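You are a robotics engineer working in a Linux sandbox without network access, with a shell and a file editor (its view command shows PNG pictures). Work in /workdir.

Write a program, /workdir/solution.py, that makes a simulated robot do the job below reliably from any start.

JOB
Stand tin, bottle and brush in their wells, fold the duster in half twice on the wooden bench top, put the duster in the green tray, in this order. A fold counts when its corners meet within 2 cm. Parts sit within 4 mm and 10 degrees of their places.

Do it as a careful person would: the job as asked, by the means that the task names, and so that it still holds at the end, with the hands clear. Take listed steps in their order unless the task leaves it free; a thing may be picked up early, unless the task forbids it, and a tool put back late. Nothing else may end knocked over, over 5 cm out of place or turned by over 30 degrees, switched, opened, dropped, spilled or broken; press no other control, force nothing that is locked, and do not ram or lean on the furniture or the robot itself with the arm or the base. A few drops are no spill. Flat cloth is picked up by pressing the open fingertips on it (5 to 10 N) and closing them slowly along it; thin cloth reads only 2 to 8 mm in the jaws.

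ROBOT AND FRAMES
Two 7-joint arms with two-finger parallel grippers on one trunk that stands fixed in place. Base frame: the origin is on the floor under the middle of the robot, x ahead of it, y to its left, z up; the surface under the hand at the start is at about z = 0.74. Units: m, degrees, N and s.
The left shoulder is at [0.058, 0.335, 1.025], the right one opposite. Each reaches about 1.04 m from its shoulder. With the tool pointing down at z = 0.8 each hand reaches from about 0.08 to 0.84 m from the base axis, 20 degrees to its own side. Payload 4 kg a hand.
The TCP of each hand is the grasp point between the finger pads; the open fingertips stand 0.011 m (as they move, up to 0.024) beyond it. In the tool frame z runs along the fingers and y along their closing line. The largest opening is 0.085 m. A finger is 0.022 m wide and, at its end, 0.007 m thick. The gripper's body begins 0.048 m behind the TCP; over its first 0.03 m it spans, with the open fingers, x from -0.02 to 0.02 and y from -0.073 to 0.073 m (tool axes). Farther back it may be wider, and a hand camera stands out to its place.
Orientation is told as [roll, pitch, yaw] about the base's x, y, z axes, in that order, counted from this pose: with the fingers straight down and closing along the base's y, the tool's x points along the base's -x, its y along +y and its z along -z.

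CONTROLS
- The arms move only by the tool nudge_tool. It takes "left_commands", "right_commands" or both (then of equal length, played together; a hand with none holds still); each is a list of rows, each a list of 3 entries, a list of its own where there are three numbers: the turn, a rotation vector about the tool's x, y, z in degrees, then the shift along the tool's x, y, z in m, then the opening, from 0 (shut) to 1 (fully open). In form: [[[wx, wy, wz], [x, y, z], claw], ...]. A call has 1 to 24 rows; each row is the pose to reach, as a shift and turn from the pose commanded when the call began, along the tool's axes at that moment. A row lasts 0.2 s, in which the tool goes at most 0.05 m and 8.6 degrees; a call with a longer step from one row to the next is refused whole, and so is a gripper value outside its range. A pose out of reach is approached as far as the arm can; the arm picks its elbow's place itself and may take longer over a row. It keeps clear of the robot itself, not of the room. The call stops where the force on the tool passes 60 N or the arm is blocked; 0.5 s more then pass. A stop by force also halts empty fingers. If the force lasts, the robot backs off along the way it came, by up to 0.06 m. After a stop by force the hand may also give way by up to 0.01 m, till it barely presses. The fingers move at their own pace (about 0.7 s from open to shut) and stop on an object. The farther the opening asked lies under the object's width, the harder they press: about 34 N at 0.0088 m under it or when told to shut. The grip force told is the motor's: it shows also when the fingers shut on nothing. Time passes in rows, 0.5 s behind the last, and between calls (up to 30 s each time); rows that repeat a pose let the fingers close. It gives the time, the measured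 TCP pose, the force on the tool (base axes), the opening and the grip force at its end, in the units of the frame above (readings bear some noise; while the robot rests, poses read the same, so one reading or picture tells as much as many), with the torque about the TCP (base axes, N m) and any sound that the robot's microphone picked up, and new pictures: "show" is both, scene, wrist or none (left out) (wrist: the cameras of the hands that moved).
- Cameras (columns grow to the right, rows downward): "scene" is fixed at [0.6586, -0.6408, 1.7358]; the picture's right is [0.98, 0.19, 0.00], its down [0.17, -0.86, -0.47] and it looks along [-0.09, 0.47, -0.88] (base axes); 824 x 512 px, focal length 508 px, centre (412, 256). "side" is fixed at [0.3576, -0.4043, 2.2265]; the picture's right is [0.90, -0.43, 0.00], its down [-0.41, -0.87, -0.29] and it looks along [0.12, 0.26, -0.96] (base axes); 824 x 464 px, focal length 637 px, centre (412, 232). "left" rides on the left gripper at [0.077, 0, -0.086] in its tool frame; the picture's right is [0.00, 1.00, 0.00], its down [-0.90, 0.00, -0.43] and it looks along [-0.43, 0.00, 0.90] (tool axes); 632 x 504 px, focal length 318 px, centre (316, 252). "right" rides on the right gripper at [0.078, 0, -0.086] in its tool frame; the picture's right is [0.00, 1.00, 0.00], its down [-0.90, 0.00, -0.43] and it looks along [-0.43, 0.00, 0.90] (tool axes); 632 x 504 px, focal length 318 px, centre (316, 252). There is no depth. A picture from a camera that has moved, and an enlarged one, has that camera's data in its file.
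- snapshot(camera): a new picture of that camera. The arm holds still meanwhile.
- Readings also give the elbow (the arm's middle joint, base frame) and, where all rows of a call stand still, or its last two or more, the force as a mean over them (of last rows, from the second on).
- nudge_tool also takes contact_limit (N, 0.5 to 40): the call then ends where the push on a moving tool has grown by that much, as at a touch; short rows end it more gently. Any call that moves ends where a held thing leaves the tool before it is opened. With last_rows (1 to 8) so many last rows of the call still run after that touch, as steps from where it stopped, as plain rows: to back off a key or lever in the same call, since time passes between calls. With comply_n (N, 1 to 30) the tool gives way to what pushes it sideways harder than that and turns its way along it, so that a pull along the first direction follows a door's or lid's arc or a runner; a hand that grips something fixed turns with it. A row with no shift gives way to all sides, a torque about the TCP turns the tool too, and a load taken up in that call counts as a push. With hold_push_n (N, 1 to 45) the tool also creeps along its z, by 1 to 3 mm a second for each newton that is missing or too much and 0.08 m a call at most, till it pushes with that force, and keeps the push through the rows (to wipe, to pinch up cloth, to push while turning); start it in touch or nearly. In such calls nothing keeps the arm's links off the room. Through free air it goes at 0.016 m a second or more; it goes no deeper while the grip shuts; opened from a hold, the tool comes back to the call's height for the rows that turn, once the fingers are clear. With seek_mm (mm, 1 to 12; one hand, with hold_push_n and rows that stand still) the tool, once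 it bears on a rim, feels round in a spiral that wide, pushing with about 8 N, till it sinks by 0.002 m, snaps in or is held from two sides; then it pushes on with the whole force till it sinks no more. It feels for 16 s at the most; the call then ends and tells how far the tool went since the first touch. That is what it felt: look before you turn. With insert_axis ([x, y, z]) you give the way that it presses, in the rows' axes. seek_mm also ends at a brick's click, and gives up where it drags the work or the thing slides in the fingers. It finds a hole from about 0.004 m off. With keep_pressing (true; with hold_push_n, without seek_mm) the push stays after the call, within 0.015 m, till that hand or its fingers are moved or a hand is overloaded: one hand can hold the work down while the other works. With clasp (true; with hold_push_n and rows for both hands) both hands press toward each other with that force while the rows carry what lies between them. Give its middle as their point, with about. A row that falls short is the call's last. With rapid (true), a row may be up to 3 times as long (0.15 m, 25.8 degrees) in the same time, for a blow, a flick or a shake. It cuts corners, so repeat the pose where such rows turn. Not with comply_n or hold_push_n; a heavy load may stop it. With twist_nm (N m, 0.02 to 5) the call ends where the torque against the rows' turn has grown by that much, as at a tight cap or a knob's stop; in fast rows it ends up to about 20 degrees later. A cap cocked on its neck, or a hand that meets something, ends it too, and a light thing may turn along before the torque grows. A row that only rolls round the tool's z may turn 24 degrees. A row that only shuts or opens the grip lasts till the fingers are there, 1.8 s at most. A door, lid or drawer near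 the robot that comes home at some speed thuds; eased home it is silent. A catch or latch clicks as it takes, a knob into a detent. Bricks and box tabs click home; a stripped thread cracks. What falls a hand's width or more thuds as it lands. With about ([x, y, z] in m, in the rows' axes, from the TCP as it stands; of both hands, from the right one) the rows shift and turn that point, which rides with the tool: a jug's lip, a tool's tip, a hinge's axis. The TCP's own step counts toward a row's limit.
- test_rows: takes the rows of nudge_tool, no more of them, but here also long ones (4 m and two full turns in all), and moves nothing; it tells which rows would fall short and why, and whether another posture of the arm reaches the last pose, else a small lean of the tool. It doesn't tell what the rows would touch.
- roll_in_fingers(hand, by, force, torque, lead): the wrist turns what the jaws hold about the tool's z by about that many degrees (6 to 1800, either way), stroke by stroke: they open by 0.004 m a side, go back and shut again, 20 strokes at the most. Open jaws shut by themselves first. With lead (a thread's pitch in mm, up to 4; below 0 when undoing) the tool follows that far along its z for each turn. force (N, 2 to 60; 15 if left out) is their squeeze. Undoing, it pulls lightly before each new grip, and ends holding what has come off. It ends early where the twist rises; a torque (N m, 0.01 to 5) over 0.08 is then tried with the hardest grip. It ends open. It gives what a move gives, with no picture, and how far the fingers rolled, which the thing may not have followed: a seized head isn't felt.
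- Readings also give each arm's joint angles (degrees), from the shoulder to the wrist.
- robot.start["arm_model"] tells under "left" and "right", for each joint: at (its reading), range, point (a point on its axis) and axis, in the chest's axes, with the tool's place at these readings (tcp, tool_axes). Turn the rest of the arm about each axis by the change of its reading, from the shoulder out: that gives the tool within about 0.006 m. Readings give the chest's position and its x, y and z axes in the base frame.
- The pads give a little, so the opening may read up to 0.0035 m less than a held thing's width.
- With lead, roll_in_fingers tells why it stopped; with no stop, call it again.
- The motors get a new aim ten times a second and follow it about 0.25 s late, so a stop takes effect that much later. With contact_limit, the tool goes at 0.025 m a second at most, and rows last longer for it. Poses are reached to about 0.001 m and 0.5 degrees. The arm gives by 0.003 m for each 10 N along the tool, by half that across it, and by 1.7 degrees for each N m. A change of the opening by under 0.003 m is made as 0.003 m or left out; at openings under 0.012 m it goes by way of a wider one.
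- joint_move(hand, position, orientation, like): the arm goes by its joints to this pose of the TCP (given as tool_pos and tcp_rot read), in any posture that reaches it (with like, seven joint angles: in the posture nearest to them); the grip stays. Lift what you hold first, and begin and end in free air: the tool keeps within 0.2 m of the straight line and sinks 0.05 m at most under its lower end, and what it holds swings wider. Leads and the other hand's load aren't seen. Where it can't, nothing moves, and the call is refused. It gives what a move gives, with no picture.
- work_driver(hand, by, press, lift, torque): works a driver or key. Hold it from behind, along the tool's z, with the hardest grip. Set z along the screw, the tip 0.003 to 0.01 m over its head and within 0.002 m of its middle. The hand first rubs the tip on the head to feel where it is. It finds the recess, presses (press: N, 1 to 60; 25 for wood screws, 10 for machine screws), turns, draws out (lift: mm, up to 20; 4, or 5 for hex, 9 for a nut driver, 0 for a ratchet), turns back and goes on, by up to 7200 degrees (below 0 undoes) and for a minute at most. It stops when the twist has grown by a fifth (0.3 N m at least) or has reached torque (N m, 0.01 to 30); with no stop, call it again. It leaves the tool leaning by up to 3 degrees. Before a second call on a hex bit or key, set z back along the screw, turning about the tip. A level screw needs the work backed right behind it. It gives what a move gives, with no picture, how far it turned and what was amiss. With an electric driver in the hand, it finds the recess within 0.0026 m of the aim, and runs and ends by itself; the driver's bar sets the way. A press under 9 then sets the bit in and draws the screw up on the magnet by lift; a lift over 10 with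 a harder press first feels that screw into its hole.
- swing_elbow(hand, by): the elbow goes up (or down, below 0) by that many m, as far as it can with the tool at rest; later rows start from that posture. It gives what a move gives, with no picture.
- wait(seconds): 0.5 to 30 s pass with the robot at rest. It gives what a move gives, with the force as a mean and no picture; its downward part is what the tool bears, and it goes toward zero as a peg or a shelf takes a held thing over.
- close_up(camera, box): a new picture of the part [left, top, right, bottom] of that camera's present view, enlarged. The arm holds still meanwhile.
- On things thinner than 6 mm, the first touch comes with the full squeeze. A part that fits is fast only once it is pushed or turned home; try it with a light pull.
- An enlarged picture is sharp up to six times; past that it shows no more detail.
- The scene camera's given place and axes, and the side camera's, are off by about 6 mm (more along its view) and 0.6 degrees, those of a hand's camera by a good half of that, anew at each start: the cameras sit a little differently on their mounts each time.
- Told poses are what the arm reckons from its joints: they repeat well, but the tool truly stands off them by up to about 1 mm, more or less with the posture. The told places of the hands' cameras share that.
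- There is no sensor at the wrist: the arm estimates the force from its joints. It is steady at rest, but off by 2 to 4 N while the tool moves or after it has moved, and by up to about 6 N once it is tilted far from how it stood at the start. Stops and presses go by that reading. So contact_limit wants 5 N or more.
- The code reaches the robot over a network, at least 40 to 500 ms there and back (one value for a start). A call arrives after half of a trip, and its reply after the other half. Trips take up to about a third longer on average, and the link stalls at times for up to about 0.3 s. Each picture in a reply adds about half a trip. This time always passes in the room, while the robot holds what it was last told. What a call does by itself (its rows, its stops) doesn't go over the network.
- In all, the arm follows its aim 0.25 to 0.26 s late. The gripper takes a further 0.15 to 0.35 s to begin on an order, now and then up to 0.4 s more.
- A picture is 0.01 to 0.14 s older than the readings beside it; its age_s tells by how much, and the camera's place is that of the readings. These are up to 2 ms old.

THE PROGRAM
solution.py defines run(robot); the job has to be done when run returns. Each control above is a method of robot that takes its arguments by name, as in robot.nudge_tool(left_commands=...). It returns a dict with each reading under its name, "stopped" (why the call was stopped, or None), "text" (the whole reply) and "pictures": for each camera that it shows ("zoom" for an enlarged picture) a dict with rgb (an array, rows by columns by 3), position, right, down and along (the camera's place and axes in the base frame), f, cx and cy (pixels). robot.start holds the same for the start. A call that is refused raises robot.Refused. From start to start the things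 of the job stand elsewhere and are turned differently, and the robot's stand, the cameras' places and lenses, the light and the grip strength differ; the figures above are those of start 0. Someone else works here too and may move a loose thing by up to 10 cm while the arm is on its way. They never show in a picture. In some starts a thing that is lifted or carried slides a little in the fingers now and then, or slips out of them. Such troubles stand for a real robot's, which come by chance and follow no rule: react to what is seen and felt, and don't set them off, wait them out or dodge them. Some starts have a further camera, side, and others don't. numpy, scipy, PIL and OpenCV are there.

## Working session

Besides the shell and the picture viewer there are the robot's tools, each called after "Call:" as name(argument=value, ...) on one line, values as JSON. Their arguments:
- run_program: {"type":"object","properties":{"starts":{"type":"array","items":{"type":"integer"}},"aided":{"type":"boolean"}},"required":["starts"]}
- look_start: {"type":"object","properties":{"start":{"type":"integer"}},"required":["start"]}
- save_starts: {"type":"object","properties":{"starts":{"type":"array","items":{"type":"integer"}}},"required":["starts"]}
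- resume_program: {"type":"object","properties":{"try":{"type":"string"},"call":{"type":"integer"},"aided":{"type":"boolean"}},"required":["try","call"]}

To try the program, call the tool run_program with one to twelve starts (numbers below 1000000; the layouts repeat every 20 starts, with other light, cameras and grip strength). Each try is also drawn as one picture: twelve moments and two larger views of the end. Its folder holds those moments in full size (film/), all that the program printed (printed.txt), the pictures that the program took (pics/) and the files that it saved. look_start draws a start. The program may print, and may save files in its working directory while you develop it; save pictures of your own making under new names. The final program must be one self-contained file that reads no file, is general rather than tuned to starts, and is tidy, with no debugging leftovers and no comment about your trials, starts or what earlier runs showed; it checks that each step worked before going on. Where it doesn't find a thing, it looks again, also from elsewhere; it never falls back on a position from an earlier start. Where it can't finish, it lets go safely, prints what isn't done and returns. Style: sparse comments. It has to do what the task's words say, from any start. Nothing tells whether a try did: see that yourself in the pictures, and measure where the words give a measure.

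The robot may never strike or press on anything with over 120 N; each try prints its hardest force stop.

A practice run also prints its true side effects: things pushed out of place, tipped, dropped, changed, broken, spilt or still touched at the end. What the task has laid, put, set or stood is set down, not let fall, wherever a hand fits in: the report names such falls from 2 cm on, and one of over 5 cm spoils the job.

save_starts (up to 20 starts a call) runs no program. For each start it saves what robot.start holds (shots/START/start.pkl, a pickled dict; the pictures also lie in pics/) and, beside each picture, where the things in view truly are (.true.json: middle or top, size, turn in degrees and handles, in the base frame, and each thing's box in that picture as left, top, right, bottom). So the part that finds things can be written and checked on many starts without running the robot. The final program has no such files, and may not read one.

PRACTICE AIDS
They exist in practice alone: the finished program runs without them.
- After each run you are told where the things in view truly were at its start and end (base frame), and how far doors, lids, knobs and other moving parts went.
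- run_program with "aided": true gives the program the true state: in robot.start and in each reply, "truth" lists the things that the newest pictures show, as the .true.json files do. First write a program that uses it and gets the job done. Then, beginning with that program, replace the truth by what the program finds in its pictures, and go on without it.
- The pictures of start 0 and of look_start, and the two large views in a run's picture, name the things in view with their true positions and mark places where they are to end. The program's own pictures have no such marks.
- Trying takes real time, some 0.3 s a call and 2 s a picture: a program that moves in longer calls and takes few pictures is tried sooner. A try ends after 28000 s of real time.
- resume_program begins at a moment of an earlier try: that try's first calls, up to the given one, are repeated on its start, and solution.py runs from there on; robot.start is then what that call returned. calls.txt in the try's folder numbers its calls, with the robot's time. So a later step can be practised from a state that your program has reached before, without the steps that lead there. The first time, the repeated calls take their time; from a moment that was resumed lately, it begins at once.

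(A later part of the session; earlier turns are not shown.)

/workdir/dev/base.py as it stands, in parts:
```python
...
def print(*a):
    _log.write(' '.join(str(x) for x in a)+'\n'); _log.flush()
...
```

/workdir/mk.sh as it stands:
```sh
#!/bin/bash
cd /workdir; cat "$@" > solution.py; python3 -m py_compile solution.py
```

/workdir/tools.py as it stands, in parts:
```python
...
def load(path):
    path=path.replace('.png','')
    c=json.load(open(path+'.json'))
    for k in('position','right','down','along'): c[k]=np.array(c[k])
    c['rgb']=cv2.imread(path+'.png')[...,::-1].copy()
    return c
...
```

View /workdir/v/m.png

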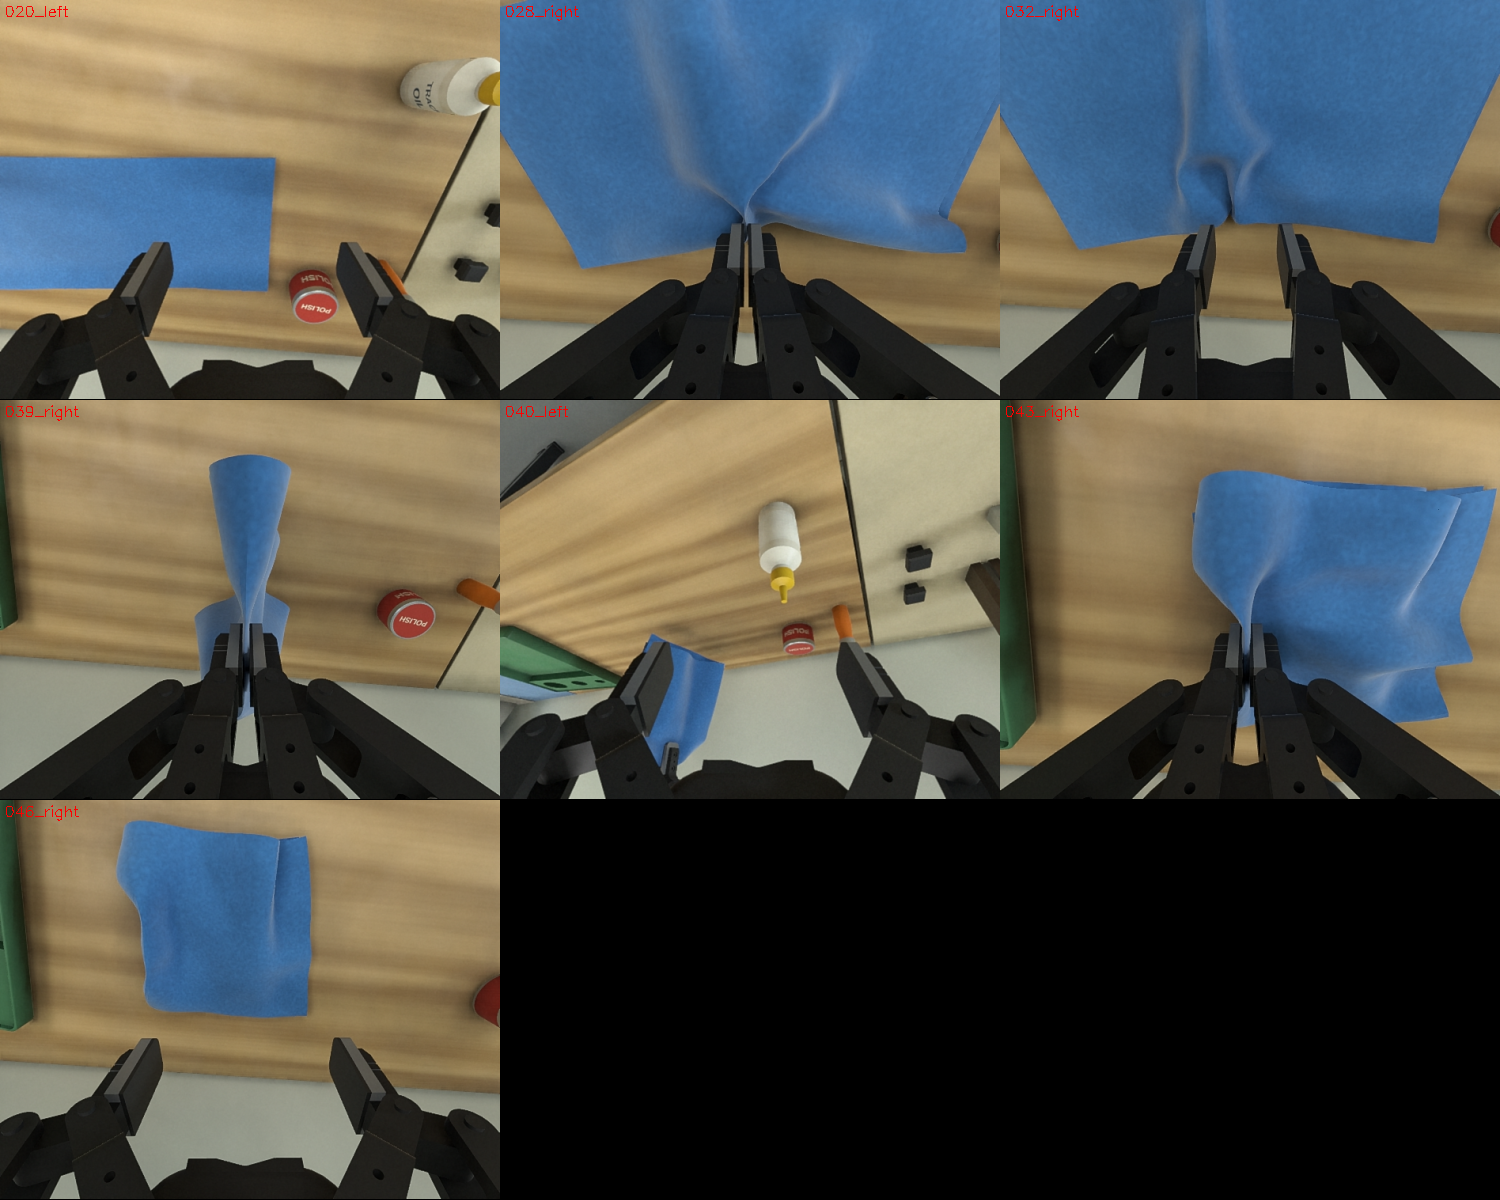

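```bash
cd /workdir && python3 -c "
import json
for t in json.load(open('shots/12/pics/000_scene.true.json')) if isinstance(json.load(open('shots/12/pics/000_scene.true.json')),list) else json.load(open('shots/12/pics/000_scene.true.json')).items(): print(t)
" | cut -c1-900; ls runs/011_start12; cat runs/011_start12/calls.txt | cut -c1-200
```

```text
('time_s', 0.0)
('things', [{'name': 'green tray', 'centre': [0.578, -0.259, 0.752], 'size': [0.29, 0.206, 0.024], 'yaw': -11.0, 'tilt': 0, 'foot_top_z': [0.74, 0.764], 'box': [250, 177, 359, 246]}, {'name': 'polish tin', 'centre': [0.668, 0.288, 0.758], 'size': [0.05, 0.05, 0.037], 'yaw': -98.0, 'tilt': 0, 'foot_top_z': [0.74, 0.777], 'box': [245, 387, 278, 423]}, {'name': 'oil bottle', 'centre': [0.441, 0.335, 0.789], 'size': [0.034, 0.034, 0.098], 'yaw': 40.0, 'tilt': 0, 'foot_top_z': [0.74, 0.838], 'box': [383, 390, 404, 434]}, {'name': 'track brush', 'centre': [0.632, 0.363, 0.783], 'size': [0.022, 0.022, 0.086], 'yaw': 88.0, 'tilt': 0, 'foot_top_z': [0.74, 0.826], 'box': [267, 411, 287, 452]}, {'name': 'duster', 'centre': [0.549, 0.067, 0.742], 'corners': [[0.375, 0.207, 0.741], [0.407, -0.104, 0.741], [0.724, -0.07, 0.742], [0.689, 0.227, 0.741]], 'top_z': 0.763, 'own_corners': [[0.375, 0.207, 0.
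calls.txt
film
film.png
log.txt
pics
printed.txt
solution.py
1 4.0 s nudge_tool
2 5.5 s nudge_tool
3 15.4 s nudge_tool
4 15.5 s snapshot
5 17.7 s nudge_tool
6 19.3 s nudge_tool
7 19.5 s snapshot
8 19.6 s close_up
9 23.9 s nudge_tool
10 24.0 s snapshot
11 25.6 s nudge_tool
12 29.1 s nudge_tool
13 29.2 s snapshot
14 29.3 s snapshot
15 31.3 s nudge_tool
16 33.4 s nudge_tool
17 35.7 s nudge_tool
18 45.5 s nudge_tool
19 47.1 s nudge_tool
20 47.2 s snapshot
21 48.5 s nudge_tool
22 51.6 s nudge_tool
23 51.7 s snapshot
24 53.5 s nudge_tool
25 54.9 s nudge_tool
26 63.5 s nudge_tool
27 65.9 s nudge_tool
28 67.1 s nudge_tool
29 67.2 s snapshot
30 67.3 s snapshot
31 71.6 s nudge_tool
32 71.7 s snapshot
33 73.2 s nudge_tool
34 75.0 s nudge_tool
35 75.1 s snapshot
```

```bash
cd /workdir && python3 -c "
import pickle,numpy as np
s=pickle.load(open('shots/0/start.pkl','rb'))
print([k for k in s])
m=s['arm_model']
for h in ('left','right'):
    print(h,{k:(v if k!='joints' else '') for k,v in m[h].items()} if isinstance(m[h],dict) else m[h])
    for j in m[h].get('joints',[]): print('  ',j)
for i in range(20):
    s=pickle.load(open(f'shots/{i}/start.pkl','rb'))
    print(i,s['left_joint angles'],s['right_joint angles'],s['chest position'])
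"; grep -n "allow" runs/011_start12/printed.txt | head -3
```

```text
['stopped', 'text', 'time', 'left_tool_pos', 'left_tcp_rot', 'left_wrist_force', 'left_wrist_torque', 'left_width', 'left_gripper_force', 'left_joint angles', 'left_elbow', 'right_tool_pos', 'right_tcp_rot', 'right_wrist_force', 'right_wrist_torque', 'right_width', 'right_gripper_force', 'right_joint angles', 'right_elbow', 'chest position', 'chest axes', 'pictures', 'arm_model']
left {'at': [-19.43, 24.51, -48.48, 80.63, 18.21, 82.81, 151.18], 'range': [[-175.0, 175.0], [-126.0, 126.0], [-175.0, 175.0], [2.0, 145.0], [-175.0, 175.0], [-117.0, 117.0], [-175.0, 175.0]], 'point': [[0.06, 0.33, -0.1284], [0.0582, 0.3351, 0.0], [0.1384, 0.3701, 0.1914], [0.218, 0.3937, 0.3848], [0.3968, 0.289, 0.3612], [0.4889, 0.2384, 0.3481], [0.4891, 0.238, 0.1807]], 'axis': [[0.0, 0.0, -1.0], [-0.3327, 0.943, 0.0], [0.3912, 0.138, 0.9099], [0.422, 0.8517, -0.3106], [0.8706, -0.4763, -0.1231], [0.4799, 0.8773, -0.0005], [0.0016, -0.0014, -1.0]], 'slides': [False, False, False, False, False, False, False], 'tcp': [0.4893, 0.2378, 0.0386], 'tool_axes': [[-1.0, -0.0024, -0.0016], [-0.0024, 1.0, -0.0014], [0.0016, -0.0014, -1.0]]}
right {'at': [-33.72, 37.0, -77.35, 87.09, 36.16, 84.7, 135.56], 'range': [[-175.0, 175.0], [-126.0, 126.0], [-175.0, 175.0], [2.0, 145.0], [-175.0, 175.0], [-117.0, 117.0], [-175.0, 175.0]], 'point': [[0.06, -0.33, -0.1284], [0.057, -0.3345, 0.0], [0.1588, -0.4101, 0.168], [0.2608, -0.4764, 0.3398], [0.4057, -0.3273, 0.3245], [0.481, -0.2534, 0.3149], [0.4811, -0.2532, 0.1474]], 'axis': [[0.0, 0.0, 1.0], [0.5551, 0.8318, 0.0], [-0.5006, 0.3341, -0.7986], [-0.5266, 0.6147, 0.5873], [-0.7116, -0.6967, 0.0911], [-0.6996, 0.7145, -0.0004], [-0.0012, -0.0006, 1.0]], 'slides': [False, False, False, False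, False, False, False], 'tcp': [0.4812, -0.2531, 0.0054], 'tool_axes': [[-1.0, 0.0008, -0.0012], [0.0008, 1.0, 0.0006], [0.0012, 0.0006, -1.0]]}
0 [-19.4, 24.5, -48.5, 80.6, 18.2, 82.8, 151.2] [-33.7, 37.0, -77.4, 87.1, 36.2, 84.7, 135.6] [0.0001, 0.0002, 1.0248]
1 [-7.5, 35.9, -49.2, 80.4, 27.2, 76.0, 137.2] [-10.2, 32.0, -46.4, 82.6, 23.4, 75.3, 142.2] [0.0002, 0.0001, 1.0248]
2 [-10.3, 22.6, -33.1, 86.0, 12.6, 75.1, 156.0] [-16.6, 28.2, -51.8, 78.1, 22.0, 84.0, 145.9] [-0.0, 0.0, 1.0249]
3 [-32.1, 27.5, -81.7, 87.2, 27.3, 88.8, 130.6] [-13.3, 31.4, -50.8, 80.7, 24.3, 79.2, 142.2] [-0.0002, -0.0, 1.0248]
4 [-1.8, 28.7, -33.5, 79.4, 15.9, 76.5, 147.7] [-17.4, 31.0, -55.2, 80.8, 25.4, 81.2, 142.3] [0.0001, 0.0001, 1.0248]
5 [28.2, 28.1, 47.8, 89.0, -21.5, 72.5, -157.4] [19.0, 26.6, -23.0, 82.0, 10.5, 73.5, 137.2] [0.0, 0.0001, 1.0248]
6 [-45.1, 5.9, 1.1, 98.3, -0.1, 75.8, -133.8] [-18.5, 31.9, -55.5, 84.3, 26.5, 77.6, 141.6] [0.0001, -0.0, 1.0248]
7 [-36.9, 34.5, -60.1, 82.6, 30.0, 79.8, 156.0] [21.9, 23.2, -17.9, 72.0, 7.1, 85.9, 141.0] [-0.0001, -0.0001, 1.0246]
8 [-4.5, 18.6, -21.5, 84.2, 6.8, 78.5, 162.7] [-15.9, 31.8, -53.7, 81.8, 25.6, 79.1, 141.6] [0.0, -0.0001, 1.0249]
9 [11.8, 20.8, -26.6, 78.6, 9.1, 82.7, 142.1] [-39.5, 34.8, -80.8, 86.7, 34.3, 87.4, 138.8] [-0.0001, 0.0001, 1.0248]
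10 [-32.6, 42.1, -69.0, 81.5, 39.1, 82.7, 144.0] [7.5, 23.2, -33.4, 82.8, 12.9, 77.8, 138.5] [0.0, 0.0002, 1.0246]
11 [136.3, -45.1, 80.5, 88.6, 44.8, 97.7, 128.0] [0.3, 19.3, -36.8, 84.3, 11.6, 80.2, 142.5] [-0.0001, 0.0, 1.0247]
12 [-42.7, 30.3, -75.0, 91.2, 29.5, 81.4, 145.0] [3.3, 21.5, -36.0, 84.5, 12.8, 78.1, 140.0] [0.0, -0.0001, 1.025]
13 [-1.5, 13.2, -30.1, 86.1, 6.6, 82.6, 151.2] [-12.0, 32.4, -47.3, 85.6, 24.3, 72.6, 141.9] [-0.0002, 0.0, 1.0247]
14 [-1.6, 16.5, -34.0, 88.6, 9.4, 77.8, 146.7] [-22.0, 32.0, -57.7, 87.4, 27.5, 75.8, 141.5] [0.0, -0.0, 1.0247]
15 [132.2, -44.3, 77.9, 89.2, 43.7, 99.0, 129.7] [10.2, 35.9, -30.1, 71.1, 17.5, 77.4, 140.8] [0.0001, 0.0, 1.0248]
16 [8.8, 23.2, -32.7, 80.8, 12.5, 79.6, 138.3] [22.9, 31.4, 52.0, 79.5, -24.6, 80.8, -151.1] [-0.0001, -0.0, 1.0248]
17 [-35.2, 31.6, -68.6, 92.0, 30.0, 77.3, 142.6] [-3.8, 32.3, -41.1, 78.4, 21.0, 76.9, 142.5] [0.0, -0.0001, 1.0249]
18 [-8.3, 25.8, -36.5, 82.6, 15.4, 76.6, 151.0] [-18.1, 37.1, -53.1, 81.6, 29.8, 76.1, 143.5] [-0.0001, -0.0001, 1.0248]
19 [-7.0, 29.4, -42.3, 77.3, 19.7, 80.7, 145.3] [-11.0, 33.0, -47.2, 84.5, 24.7, 73.3, 141.3] [-0.0, 0.0001, 1.0247]
```

```bash
cd /workdir && python3 -c "
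import json,glob,numpy as np
for i in range(20):
    T={}
    for f in glob.glob(f'shots/{i}/pics/*.true.json'):
        for t in json.load(open(f))['things']: T[t['name']]=t
    g=lambda n:(T[n]['centre'][:2] if n in T else None)
    print(i,'tray',g('green tray'),T['green tray']['yaw'],'dus',g('duster'),'tin',g('polish tin'),'bot',g('oil bottle'),'br',g('track brush'),'blk',g('guide block'))
"
```

```text
Traceback (most recent call last):
  File "<string>", line 8, in <module>
    print(i,'tray',g('green tray'),T['green tray']['yaw'],'dus',g('duster'),'tin',g('polish tin'),'bot',g('oil bottle'),'br',g('track brush'),'blk',g('guide block'))
                   ~^^^^^^^^^^^^^^
  File "<string>", line 7, in <lambda>
    g=lambda n:(T[n]['centre'][:2] if n in T else None)
                ~~~~^^^^^^^^^^
KeyError: 'centre'
```

```bash
cd /workdir && python3 -c "
import json,glob,numpy as np
for i in range(20):
    T={}
    for f in glob.glob(f'shots/{i}/pics/*.true.json'):
        for t in json.load(open(f))['things']:
            if 'centre' in t: T[t['name']]=t
    g=lambda n:(T[n]['centre'][:2] if n in T else None)
    print(i,'tray',g('green tray'),T['green tray']['yaw'],'dus',g('duster'),'tin',g('polish tin'),'bot',g('oil bottle'),'br',g('track brush'))
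"
```

```text
0 tray [0.648, -0.282] 2.0 dus [0.59, 0.01] tin [0.59, 0.267] bot [0.762, 0.12] br [0.734, 0.186]
1 tray [0.468, -0.291] -12.0 dus [0.44, 0.06] tin [0.59, 0.321] bot [0.46, 0.262] br [0.657, 0.092]
2 tray [0.455, -0.293] 175.0 dus [0.44, 0.01] tin [0.625, 0.127] bot [0.592, 0.285] br [0.447, 0.225]
3 tray [0.577, -0.295] -12.0 dus [0.511, 0.077] tin [0.646, 0.282] bot [0.731, 0.179] br [0.555, 0.29]
4 tray [0.568, -0.292] -13.0 dus [0.54, 0.06] tin [0.636, 0.297] bot [0.748, 0.117] br [0.395, 0.236]
5 tray [0.556, -0.174] -87.0 dus [0.447, 0.208] tin [0.538, 0.387] bot [0.659, 0.427] br [0.648, 0.346]
6 tray [0.604, -0.266] 81.0 dus [0.54, 0.06] tin [0.722, 0.236] bot [0.44, 0.272] br [0.608, 0.289]
7 tray [0.504, -0.207] 28.0 dus [0.49, 0.16] tin [0.669, 0.391] bot [0.511, 0.344] br [0.587, 0.393]
8 tray [0.442, -0.254] 33.0 dus [0.44, 0.11] tin [0.623, 0.298] bot [0.293, 0.291] br [0.432, 0.289]
9 tray [0.503, -0.374] 17.0 dus [0.49, -0.04] tin [0.578, 0.279] bot [0.584, 0.155] br [0.673, 0.169]
10 tray [0.505, -0.244] -115.0 dus [0.49, 0.11] tin [0.597, 0.314] bot [0.414, 0.282] br [0.536, 0.379]
11 tray [0.593, -0.261] -25.0 dus [0.54, 0.11] tin [0.736, 0.301] bot [0.497, 0.343] br [0.658, 0.37]
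12 tray [0.578, -0.259] -11.0 dus [0.549, 0.067] tin [0.668, 0.288] bot [0.441, 0.335] br [0.632, 0.363]
13 tray [0.567, -0.299] 78.0 dus [0.528, 0.087] tin [0.674, 0.293] bot [0.547, 0.247] br [0.611, 0.325]
14 tray [0.497, -0.319] 3.0 dus [0.42, 0.019] tin [0.57, 0.221] bot [0.461, 0.241] br [0.637, 0.117]
15 tray [0.416, -0.207] 16.0 dus [0.416, 0.105] tin [0.652, 0.248] bot [0.379, 0.351] br [0.467, 0.287]
16 tray [0.56, -0.395] -7.0 dus [0.515, -0.06] tin [0.482, 0.17] bot [0.736, -0.04] br [0.69, 0.156]
17 tray [0.533, -0.279] -21.0 dus [0.54, 0.06] tin [0.543, 0.279] bot [0.742, 0.243] br [0.638, 0.269]
18 tray [0.589, -0.331] 150.0 dus [0.54, 0.01] tin [0.755, 0.189] bot [0.536, 0.246] br [0.731, 0.027]
19 tray [0.517, -0.289] 8.0 dus [0.524, 0.049] tin [0.737, 0.274] bot [0.587, 0.302] br [0.746, 0.182]
```

```bash
cd /workdir && cat > dev/m.py <<'EOF'
import numpy as np
import cv2
from scipy.spatial.transform import Rotation

Z = np.array([0.0, 0.0, 1.0])
DOWN = np.diag([-1.0, 1.0, -1.0])
HANDS = ('left', 'right')
SIGN = {'left': 1, 'right': -1}
JAWS = 0.085
BENCH = 0.74


def unit(v):
    v = np.asarray(v, float)
    return v / np.linalg.norm(v)


def heading(degrees):
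    return np.array([np.cos(np.radians(degrees)), np.sin(np.radians(degrees)), 0.0])


def bearing(v):
    return float(np.degrees(np.arctan2(v[1], v[0])))


def wrap(degrees, period=360):
    return (degrees + period / 2) % period - period / 2


def at(p, z):
    return np.array([p[0], p[1], z], float)


def spin(rotvec):
    return Rotation.from_rotvec(rotvec, degrees=True).as_matrix()


class Pose:
    """A hand's place, its yaw, the lean of its fingers (degrees, toward a level direction) and its opening."""

    def __init__(self, p, yaw, lean=(0, 0, 0), gap=JAWS):
        self.p, self.yaw, self.lean, self.gap = np.array(p, float), yaw, np.array(lean, float), gap

    def but(self, **changes):
        return Pose(**{**vars(self), **changes})

    def moved(self, shift):
        return self.but(p=self.p + shift)

    def toward(self, other, t):
        return Pose(**{k: v + (getattr(other, k) - v) * t for k, v in vars(self).items()})

    @property
    def axes(self):
        return spin(np.cross(self.lean, Z)) @ spin(Z * self.yaw) @ DOWN


class Arms:
    def __init__(self, robot):
        self.robot = robot
        self.state = dict(robot.start)
        self.gap = {h: JAWS if self.state[h + '_gripper_force'] < 5 else 0.0 for h in HANDS}

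    def call(self, name, **arguments):
        reply = getattr(self.robot, name)(**arguments)
        self.state.update(reply)
        return reply

    def width(self, hand):
        return self.state[hand + '_width']

    def azimuth(self, hand, p):
        return bearing(np.asarray(p) - [0.06, 0.33 * SIGN[hand], 0])

    def pose(self, hand):
        p = np.array(self.state[hand + '_tool_pos'])
        axes = Rotation.from_euler('xyz', self.state[hand + '_tcp_rot'], degrees=True).as_matrix() @ DOWN
        level = at(axes[:, 2], 0)
        size = np.linalg.norm(level)
        lean = level / max(size, 1e-9) * np.degrees(np.arctan2(size, -axes[2, 2]))
        yaw = bearing(-(spin(np.cross(lean, Z)).T @ axes)[:, 0])
        rough = self.azimuth(hand, p) + SIGN[hand] * (180 - self.state[hand + '_joint angles'][6])
        return Pose(p, rough + wrap(yaw - rough), lean, self.gap[hand])

    def trace(self, start, poses, step=0.045, turn=8.0):
        rows = []
        for end in poses:
            angle = abs(end.yaw - start.yaw) + np.linalg.norm(end.lean - start.lean)
            count = max(1, int(np.ceil(max(np.linalg.norm(end.p - start.p) / step, angle / turn))))
            rows += [start.toward(end, (i + 1) / count) for i in range(count)]
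            start = end
        return rows

    def commands(self, hand, rows):
        now = self.pose(hand)
        back = now.axes.T
        return [[Rotation.from_matrix(back @ row.axes).as_rotvec(degrees=True).tolist(),
                 (back @ (row.p - now.p)).tolist(), float(np.clip(row.gap / JAWS, 0, 1))] for row in rows]

    def play(self, tracks, **options):
        count = max(map(len, tracks.values()))
        tracks = {h: rows + rows[-1:] * (count - len(rows)) for h, rows in tracks.items()}
        for first in range(0, count, 24):
            part = {h: rows[first:first + 24] for h, rows in tracks.items()}
            commands = {h + '_commands': self.commands(h, rows) for h, rows in part.items()}
            self.gap.update({h: rows[-1].gap for h, rows in part.items()})
            stopped = self.call('nudge_tool', **commands, **options)['stopped']
            if stopped:
                print('STOP', stopped)
                return stopped
        return None

    def move(self, hand, *poses, step=0.045, turn=8.0, **options):
        return self.play({hand: self.trace(self.pose(hand), poses, step, turn)}, **options)

    def move_both(self, *pairs, step=0.045):
        tracks = {h: [] for h in HANDS}
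        last = {h: self.pose(h) for h in HANDS}
        for pair in pairs:
            count = max(len(self.trace(last[h], [pair[h]], step)) for h in HANDS)
            for h in HANDS:
                tracks[h] += [last[h].toward(pair[h], (i + 1) / count) for i in range(count)]
            last = pair
        return self.play(tracks)

    def snap(self, camera):
        return self.call('snapshot', camera=camera)['pictures'][camera]
EOF
cat > dev/x.py <<'EOF'

_log=open('log.txt','w')
def print(*a):
    _log.write(' '.join(str(x) for x in a)+'\n'); _log.flush()
def variant():
    import os,re
    return int(re.search(r'start(\d+)', os.getcwd()).group(1))//20
def thing(a,name): return next(t for t in a.state['truth'] if t['name']==name)
def dus(a,tag=''):
    try: t=thing(a,'duster')
    except StopIteration:
        print(tag,'not seen'); return
    C=np.array(t['own_corners'])
    D=lambda i,j: round(1000*np.linalg.norm(C[i]-C[j]))
    print(f"{a.state['time']:.0f}s",tag,' '.join('(%d %d %d)'%tuple(np.round((c-[0,0,.74])*1000)) for c in C),'top',round((t['top_z']-.74)*1000),'| 03:',D(0,3),'12:',D(1,2),'01:',D(0,1),'23:',D(2,3),'02:',D(0,2),'13:',D(1,3),'w',a.width('left'),a.width('right'))
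    return C
def proj(c, P):
    d = np.asarray(P, float) - c['position']
    z = d @ c['along']
    return np.stack([c['cx']+c['f']*(d @ c['right'])/z, c['cy']+c['f']*(d @ c['down'])/z], -1)
L=0.315
def pinch(a, poses, push=7, n=8, slide=None):
    a.play({h:[p.but(p=at(p.p,a.pose(h).p[2]-0.005*(i+1)/3)) for i in range(3)] for h,p in poses.items()}, hold_push_n=push)
    tr={}
    for h in poses:
        p=a.pose(h); s=np.zeros(3) if slide is None else slide[h]
        tr[h]=[p.but(gap=p.gap*max(0,1-i/n)).moved(s*min(1,i/n)) for i in range(1,n+3)]
    a.play(tr, hold_push_n=push)
def fold1(a, ctr, w=0.04, ins=0.02, bias=0.0035, pics=False):
    C = np.array(thing(a,'duster')['own_corners']); C[:,2]=BENCH
    mid={'left':(C[3]+C[0])/2,'right':(C[2]+C[1])/2}
    side=unit(mid['left']-mid['right']); far=np.cross(side,Z)
    P={h:Pose(at(mid[h]-side*SIGN[h]*ins-far*bias,0.77),bearing(far)+SIGN[h]*90,gap=w) for h in HANDS}
    a.move_both({h:P[h].moved(Z*0.12) for h in HANDS},P)
    pinch(a,P)
    c=(mid['left']+mid['right'])/2
    hang=L/2-w/2+0.024
    def both(p,far):
        side=np.cross(Z,far)
        return {h:Pose(p+side*SIGN[h]*(L/2-ins),bearing(far)+SIGN[h]*90,gap=0) for h in HANDS}
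    X=np.array([1.,0,0])
    end=at(ctr,BENCH+0.036)+X*(L/4-0.008)
    a.move_both(both(at(c,BENCH+hang+0.035),far),step=0.025)
    a.move_both(both(at(end-X*0.21,BENCH+hang+0.035),X),step=0.025)
    a.move_both(both(at(end-X*0.17,BENCH+hang-0.01),X),both(end-X*0.03,X),both(end,X),step=0.02)
    dus(a,'laid')
    a.play({h:[a.pose(h).but(gap=0.042)]*2 for h in HANDS})
    a.move_both({h:a.pose(h).moved(Z*0.05+X*0.02) for h in HANDS},step=0.03)
    return dus(a,'fold1')
EOF
cat > dev/e10.py <<'EOF'
X=np.array([1.,0,0]); Y=np.array([0,1.,0])
def run(robot):
    a=Arms(robot); k=variant()%6
    fold1(a,[0.52,0.05])
    h='right'
    C=np.array(thing(a,'duster')['corners']); C[:,2]=BENCH
    C=C[np.argsort(C[:,0])]; print(C.tolist())
    crease=C[2:].mean(0); c=C.mean(0)
    w,lean,mode=[(0.044,30,'apex'),(0.06,45,'apex'),(0.044,0,'apex'),(0.08,0,'seed'),(0.06,0,'seed'),(0.08,30,'apex')][k]
    print('VARIANT',w,lean,mode)
    P=Pose(at(crease-X*0.014,0.77),-180,gap=w)
    a.move_both({'left':Pose([0.36,0.28,0.93],15,heading(-50)*35),'right':P.moved(Z*0.06)})
    a.move(h,P); pinch(a,{h:P},push=10); dus(a,'pinch')
    p=a.pose(h)
    if mode=='apex':
        D=unit([1,-1,0]); N=unit([1,1,0])
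        top=BENCH+0.223+0.04
        a.move(h,p.but(p=at(p.p-X*0.04,top),lean=X*lean),step=0.02); a.snap('left'); dus(a,'hang')
        end=at([0.60,-0.03],BENCH+0.036)
        s=p.but(p=at(end-D*0.30,top),yaw=-135,lean=N*lean)
        a.move(h,s,step=0.025); a.snap('left'); dus(a,'hang2')
        a.move(h,s.but(p=at(end-D*0.22,top-0.08)),p.but(p=end-D*0.03,yaw=-180,lean=(0,0,0)),p.but(p=end,yaw=-180,lean=(0,0,0)),step=0.02)
        a.snap('left'); dus(a,'laid')
    else:
        a.move(h,p.moved(Z*0.01),step=0.01)
        a.move(h,a.pose(h).but(gap=0.035),a.pose(h).but(gap=0.035),a.pose(h).but(gap=0.035).moved(Z*0.05)); dus(a,'seeded'); a.snap('left')
        Q=Pose(at(c+X*0.005,BENCH+0.0305),-180,gap=0.05)
        a.move(h,Q.moved(Z*0.05),Q); a.snap('right')
        a.move(h,*[Q.but(gap=g) for g in (0.03,0.015,0,0)]); dus(a,'pinch2')
        p=a.pose(h); top=BENCH+0.158+0.05
        a.move(h,p.but(p=at(p.p,top)),step=0.02); a.snap('left'); dus(a,'hang')
        end=at([0.52,-0.03],BENCH+0.036)
        a.move(h,p.but(p=at(end+Y*0.23,top)),step=0.025)
        a.move(h,p.but(p=at(end+Y*0.17,top-0.06)),p.but(p=end+Y*0.03),p.but(p=end),step=0.02)
        a.snap('left'); dus(a,'laid')
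    p=a.pose(h).but(gap=0.042)
    a.move(h,p,p,p.moved(Z*0.05-Y*0.02),Pose([0.55,0.03,0.90],-180),step=0.035)
    a.snap('right'); dus(a,'end'); print(thing(a,'duster')['corners'],thing(a,'duster')['lies_open'])
EOF
./mk.sh dev/m.py dev/x.py dev/e10.py
```

```text
(no output)
```

Call:
run_program(starts=[12,32,52,72,92,112], aided=true)

```text
start 12: the program ran to its end; ended at 52 s after 20 calls; force stops 0; side effects: none; picture: runs/012_start12/film.png
truly, at the start (base frame, m): green tray middle [0.578, -0.259, 0.752], turned -11.0 degrees; polish tin middle [0.668, 0.288, 0.758], turned -98.0 degrees; oil bottle middle [0.441, 0.335, 0.789], turned 40.0 degrees; track brush middle [0.632, 0.363, 0.783], turned 88.0 degrees; duster middle [0.549, 0.067, 0.742], its own corners [[0.375, 0.207, 0.741], [0.407, -0.104, 0.741], [0.724, -0.07, 0.742], [0.689, 0.227, 0.741]], 98% lying open; wooden bench top top [0.562, -0.025, 0.74], turned 90.0 degrees; green tray top [0.539, -0.251, 0.744], turned -11.0 degrees; guide block middle [0.545, 0.455, 0.751], turned -90.0 degrees; guide block middle [0.615, 0.455, 0.751], turned -90.0 degrees; sash stile middle [0.615, 0.53, 0.8], turned -180.0 degrees; sash roller middle [0.52, 0.54, 0.758], turned -90.0 degrees; sash stile middle [0.615, 0.615, 0.8], turned -180.0 degrees; dust seal middle [0.44, 0.625, 0.752], turned -90.0 degrees; sash roller middle [0.52, 0.625, 0.758], turned -90.0 degrees
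truly, at the end (base frame, m): green tray middle [0.578, -0.259, 0.752], turned -11.0 degrees; polish tin middle [0.668, 0.288, 0.758], turned -98.0 degrees; oil bottle middle [0.441, 0.335, 0.789], turned 40.0 degrees; track brush middle [0.632, 0.363, 0.783], turned 88.0 degrees; duster middle [0.496, 0.086, 0.751], its own corners [[0.445, 0.245, 0.741], [0.501, 0.112, 0.741], [0.659, -0.017, 0.741], [0.434, 0.147, 0.741]], 36% lying open; wooden bench top top [0.562, -0.025, 0.74], turned 90.0 degrees; green tray top [0.539, -0.251, 0.744], turned -11.0 degrees; guide block middle [0.545, 0.455, 0.751], turned -90.0 degrees; sash roller middle [0.52, 0.54, 0.758], turned -90.0 degrees; guide block middle [0.615, 0.455, 0.751], turned -90.0 degrees; sash stile middle [0.615, 0.53, 0.8], turned -180.0 degrees; sash roller middle [0.52, 0.625, 0.758], turned -90.0 degrees; sash stile middle [0.615, 0.615, 0.8], turned -180.0 degrees

start 32: the program ran to its end; ended at 55 s after 20 calls; force stops 0; side effects: none; picture: runs/012_start32/film.png
truly, at the start (base frame, m): green tray middle [0.578, -0.258, 0.752], turned -11.0 degrees; polish tin middle [0.668, 0.288, 0.758], turned -98.0 degrees; oil bottle middle [0.441, 0.335, 0.789], turned 40.0 degrees; track brush middle [0.632, 0.363, 0.783], turned 88.0 degrees; duster middle [0.549, 0.067, 0.742], its own corners [[0.375, 0.207, 0.741], [0.407, -0.104, 0.741], [0.724, -0.069, 0.742], [0.689, 0.227, 0.741]], 98% lying open; wooden bench top top [0.562, -0.025, 0.74], turned 90.0 degrees; green tray top [0.539, -0.251, 0.744], turned -11.0 degrees; guide block middle [0.545, 0.455, 0.751], turned -90.0 degrees; guide block middle [0.615, 0.455, 0.751], turned -90.0 degrees; sash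 stile middle [0.615, 0.53, 0.8], turned -180.0 degrees; rivet carton middle [0.56, -0.51, 0.748], turned 0.0 degrees; roller carton middle [0.425, -0.51, 0.75], turned 0.0 degrees; sash roller middle [0.52, 0.54, 0.758], turned -90.0 degrees
truly, at the end (base frame, m): green tray middle [0.578, -0.258, 0.752], turned -11.0 degrees; polish tin middle [0.668, 0.288, 0.758], turned -98.0 degrees; oil bottle middle [0.441, 0.335, 0.789], turned 40.0 degrees; track brush middle [0.632, 0.363, 0.783], turned 88.0 degrees; duster middle [0.559, 0.028, 0.744], its own corners [[0.505, 0.125, 0.746], [0.512, 0.115, 0.741], [0.521, 0.127, 0.743], [0.512, 0.124, 0.745]], 27% lying open; wooden bench top top [0.562, -0.025, 0.74], turned 90.0 degrees; green tray top [0.539, -0.251, 0.744], turned -11.0 degrees; guide block middle [0.545, 0.455, 0.751], turned -90.0 degrees; sash roller middle [0.52, 0.54, 0.758], turned -90.0 degrees; guide block middle [0.615, 0.455, 0.751], turned -90.0 degrees; sash stile middle [0.615, 0.53, 0.8], turned -180.0 degrees; dust seal middle [0.44, 0.625, 0.752], turned -90.0 degrees; sash roller middle [0.52, 0.625, 0.758], turned -90.0 degrees; sash stile middle [0.615, 0.615, 0.8], turned -180.0 degrees

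start 52: the program ran to its end; ended at 60 s after 20 calls; force stops 0; side effects: none; picture: runs/012_start52/film.png
truly, at the start (base frame, m): green tray middle [0.578, -0.258, 0.752], turned -11.0 degrees; polish tin middle [0.668, 0.288, 0.758], turned -98.0 degrees; oil bottle middle [0.441, 0.335, 0.789], turned 40.0 degrees; track brush middle [0.632, 0.363, 0.783], turned 88.0 degrees; duster middle [0.549, 0.067, 0.742], its own corners [[0.375, 0.207, 0.741], [0.407, -0.104, 0.741], [0.724, -0.069, 0.742], [0.689, 0.227, 0.741]], 98% lying open; wooden bench top top [0.562, -0.025, 0.74], turned 90.0 degrees; green tray top [0.539, -0.251, 0.744], turned -11.0 degrees; guide block middle [0.545, 0.455, 0.751], turned -90.0 degrees; guide block middle [0.615, 0.455, 0.751], turned -90.0 degrees; sash stile middle [0.615, 0.53, 0.8], turned -180.0 degrees; sash roller middle [0.52, 0.54, 0.758], turned -90.0 degrees; sash stile middle [0.615, 0.615, 0.8], turned -180.0 degrees
truly, at the end (base frame, m): green tray middle [0.578, -0.258, 0.752], turned -11.0 degrees; polish tin middle [0.668, 0.288, 0.758], turned -98.0 degrees; oil bottle middle [0.441, 0.335, 0.789], turned 40.0 degrees; track brush middle [0.632, 0.363, 0.783], turned 88.0 degrees; duster middle [0.528, 0.021, 0.751], its own corners [[0.434, 0.066, 0.745], [0.436, 0.047, 0.744], [0.449, 0.074, 0.741], [0.439, 0.065, 0.744]], 24% lying open; wooden bench top top [0.562, -0.025, 0.74], turned 90.0 degrees; green tray top [0.539, -0.251, 0.744], turned -11.0 degrees; guide block middle [0.545, 0.455, 0.751], turned -90.0 degrees; sash roller middle [0.52, 0.54, 0.758], turned -90.0 degrees; guide block middle [0.615, 0.455, 0.751], turned -90.0 degrees; sash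 stile middle [0.615, 0.53, 0.8], turned -180.0 degrees; dust seal middle [0.44, 0.625, 0.752], turned -90.0 degrees; sash stile middle [0.615, 0.615, 0.8], turned -180.0 degrees

start 72: the program ran to its end; ended at 61 s after 25 calls; force stops 0; side effects: none; picture: runs/012_start72/film.png
truly, at the start (base frame, m): green tray middle [0.578, -0.259, 0.752], turned -11.0 degrees; polish tin middle [0.668, 0.288, 0.758], turned -98.0 degrees; oil bottle middle [0.441, 0.335, 0.789], turned 40.0 degrees; track brush middle [0.632, 0.363, 0.783], turned 88.0 degrees; duster middle [0.549, 0.067, 0.742], its own corners [[0.375, 0.207, 0.741], [0.407, -0.104, 0.741], [0.724, -0.07, 0.742], [0.689, 0.227, 0.741]], 98% lying open; wooden bench top top [0.562, -0.025, 0.74], turned 90.0 degrees; green tray top [0.539, -0.251, 0.744], turned -11.0 degrees; guide block middle [0.545, 0.455, 0.751], turned -90.0 degrees; guide block middle [0.615, 0.455, 0.751], turned -90.0 degrees; sash stile middle [0.615, 0.53, 0.8], turned -180.0 degrees; sash roller middle [0.52, 0.54, 0.758], turned -90.0 degrees
truly, at the end (base frame, m): green tray middle [0.578, -0.259, 0.752], turned -11.0 degrees; polish tin middle [0.668, 0.288, 0.758], turned -98.0 degrees; oil bottle middle [0.441, 0.335, 0.789], turned 40.0 degrees; track brush middle [0.632, 0.363, 0.783], turned 88.0 degrees; duster middle [0.525, 0.016, 0.744], its own corners [[0.457, 0.103, 0.746], [0.455, 0.084, 0.741], [0.462, 0.1, 0.742], [0.464, 0.103, 0.744]], 26% lying open; wooden bench top top [0.562, -0.025, 0.74], turned 90.0 degrees; green tray top [0.539, -0.251, 0.744], turned -11.0 degrees; guide block middle [0.545, 0.455, 0.751], turned -90.0 degrees; sash roller middle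 [0.52, 0.54, 0.758], turned -90.0 degrees; guide block middle [0.615, 0.455, 0.751], turned -90.0 degrees; sash stile middle [0.615, 0.53, 0.8], turned -180.0 degrees; dust seal middle [0.44, 0.625, 0.752], turned -90.0 degrees; sash roller middle [0.52, 0.625, 0.758], turned -90.0 degrees; sash stile middle [0.615, 0.615, 0.8], turned -180.0 degrees

start 92: the program ran to its end; ended at 73 s after 25 calls; force stops 0; side effects: none; picture: runs/012_start92/film.png
truly, at the start (base frame, m): green tray middle [0.578, -0.258, 0.752], turned -11.0 degrees; polish tin middle [0.668, 0.288, 0.758], turned -98.0 degrees; oil bottle middle [0.441, 0.335, 0.789], turned 40.0 degrees; track brush middle [0.632, 0.363, 0.783], turned 88.0 degrees; duster middle [0.549, 0.067, 0.742], its own corners [[0.375, 0.207, 0.741], [0.407, -0.104, 0.741], [0.724, -0.069, 0.742], [0.689, 0.227, 0.741]], 98% lying open; wooden bench top top [0.562, -0.025, 0.74], turned 90.0 degrees; green tray top [0.539, -0.251, 0.744], turned -11.0 degrees; guide block middle [0.545, 0.455, 0.751], turned -90.0 degrees; guide block middle [0.615, 0.455, 0.751], turned -90.0 degrees; rivet carton middle [0.56, -0.51, 0.748], turned 0.0 degrees; roller carton middle [0.425, -0.51, 0.75], turned 0.0 degrees; sash stile middle [0.615, 0.53, 0.8], turned -180.0 degrees; sash roller middle [0.52, 0.54, 0.758], turned -90.0 degrees
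truly, at the end (base frame, m): green tray middle [0.578, -0.258, 0.752], turned -11.0 degrees; polish tin middle [0.668, 0.288, 0.758], turned -98.0 degrees; oil bottle middle [0.441, 0.335, 0.789], turned 40.0 degrees; track brush middle [0.632, 0.363, 0.783], turned 88.0 degrees; duster middle [0.528, 0.03, 0.747], its own corners [[0.448, 0.109, 0.744], [0.462, 0.085, 0.741], [0.458, 0.102, 0.741], [0.46, 0.113, 0.743]], 25% lying open; wooden bench top top [0.562, -0.025, 0.74], turned 90.0 degrees; green tray top [0.539, -0.251, 0.744], turned -11.0 degrees; guide block middle [0.545, 0.455, 0.751], turned -90.0 degrees; sash roller middle [0.52, 0.54, 0.758], turned -90.0 degrees; guide block middle [0.615, 0.455, 0.751], turned -90.0 degrees; sash stile middle [0.615, 0.53, 0.8], turned -180.0 degrees; dust seal middle [0.44, 0.625, 0.752], turned -90.0 degrees; sash roller middle [0.52, 0.625, 0.758], turned -90.0 degrees; sash stile middle [0.615, 0.615, 0.8], turned -180.0 degrees

start 112: the program ran to its end; ended at 63 s after 20 calls; force stops 0; side effects: none; picture: runs/012_start112/film.png
truly, at the start (base frame, m): green tray middle [0.578, -0.259, 0.752], turned -11.0 degrees; polish tin middle [0.668, 0.288, 0.758], turned -98.0 degrees; oil bottle middle [0.441, 0.335, 0.789], turned 40.0 degrees; track brush middle [0.632, 0.363, 0.783], turned 88.0 degrees; duster middle [0.549, 0.067, 0.742], its own corners [[0.375, 0.207, 0.741], [0.407, -0.104, 0.741], [0.724, -0.07, 0.742], [0.689, 0.227, 0.741]], 98% lying open; wooden bench top top [0.562, -0.025, 0.74], turned 90.0 degrees; green tray top [0.539, -0.251, 0.744], turned -11.0 degrees; guide block middle [0.545, 0.455, 0.751], turned -90.0 degrees; guide block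 middle [0.615, 0.455, 0.751], turned -90.0 degrees; sash stile middle [0.615, 0.53, 0.8], turned -180.0 degrees; sash roller middle [0.52, 0.54, 0.758], turned -90.0 degrees; sash stile middle [0.615, 0.615, 0.8], turned -180.0 degrees
truly, at the end (base frame, m): green tray middle [0.578, -0.259, 0.752], turned -11.0 degrees; polish tin middle [0.668, 0.288, 0.758], turned -98.0 degrees; oil bottle middle [0.441, 0.335, 0.789], turned 40.0 degrees; track brush middle [0.632, 0.363, 0.783], turned 88.0 degrees; duster middle [0.542, 0.022, 0.747], its own corners [[0.495, 0.112, 0.751], [0.468, 0.081, 0.741], [0.493, 0.125, 0.741], [0.453, 0.08, 0.743]], 28% lying open; wooden bench top top [0.562, -0.025, 0.74], turned 90.0 degrees; green tray top [0.539, -0.251, 0.744], turned -11.0 degrees; guide block middle [0.545, 0.455, 0.751], turned -90.0 degrees; sash roller middle [0.52, 0.54, 0.758], turned -90.0 degrees; guide block middle [0.615, 0.455, 0.751], turned -90.0 degrees; sash stile middle [0.615, 0.53, 0.8], turned -180.0 degrees; sash stile middle [0.615, 0.615, 0.8], turned -180.0 degrees
```

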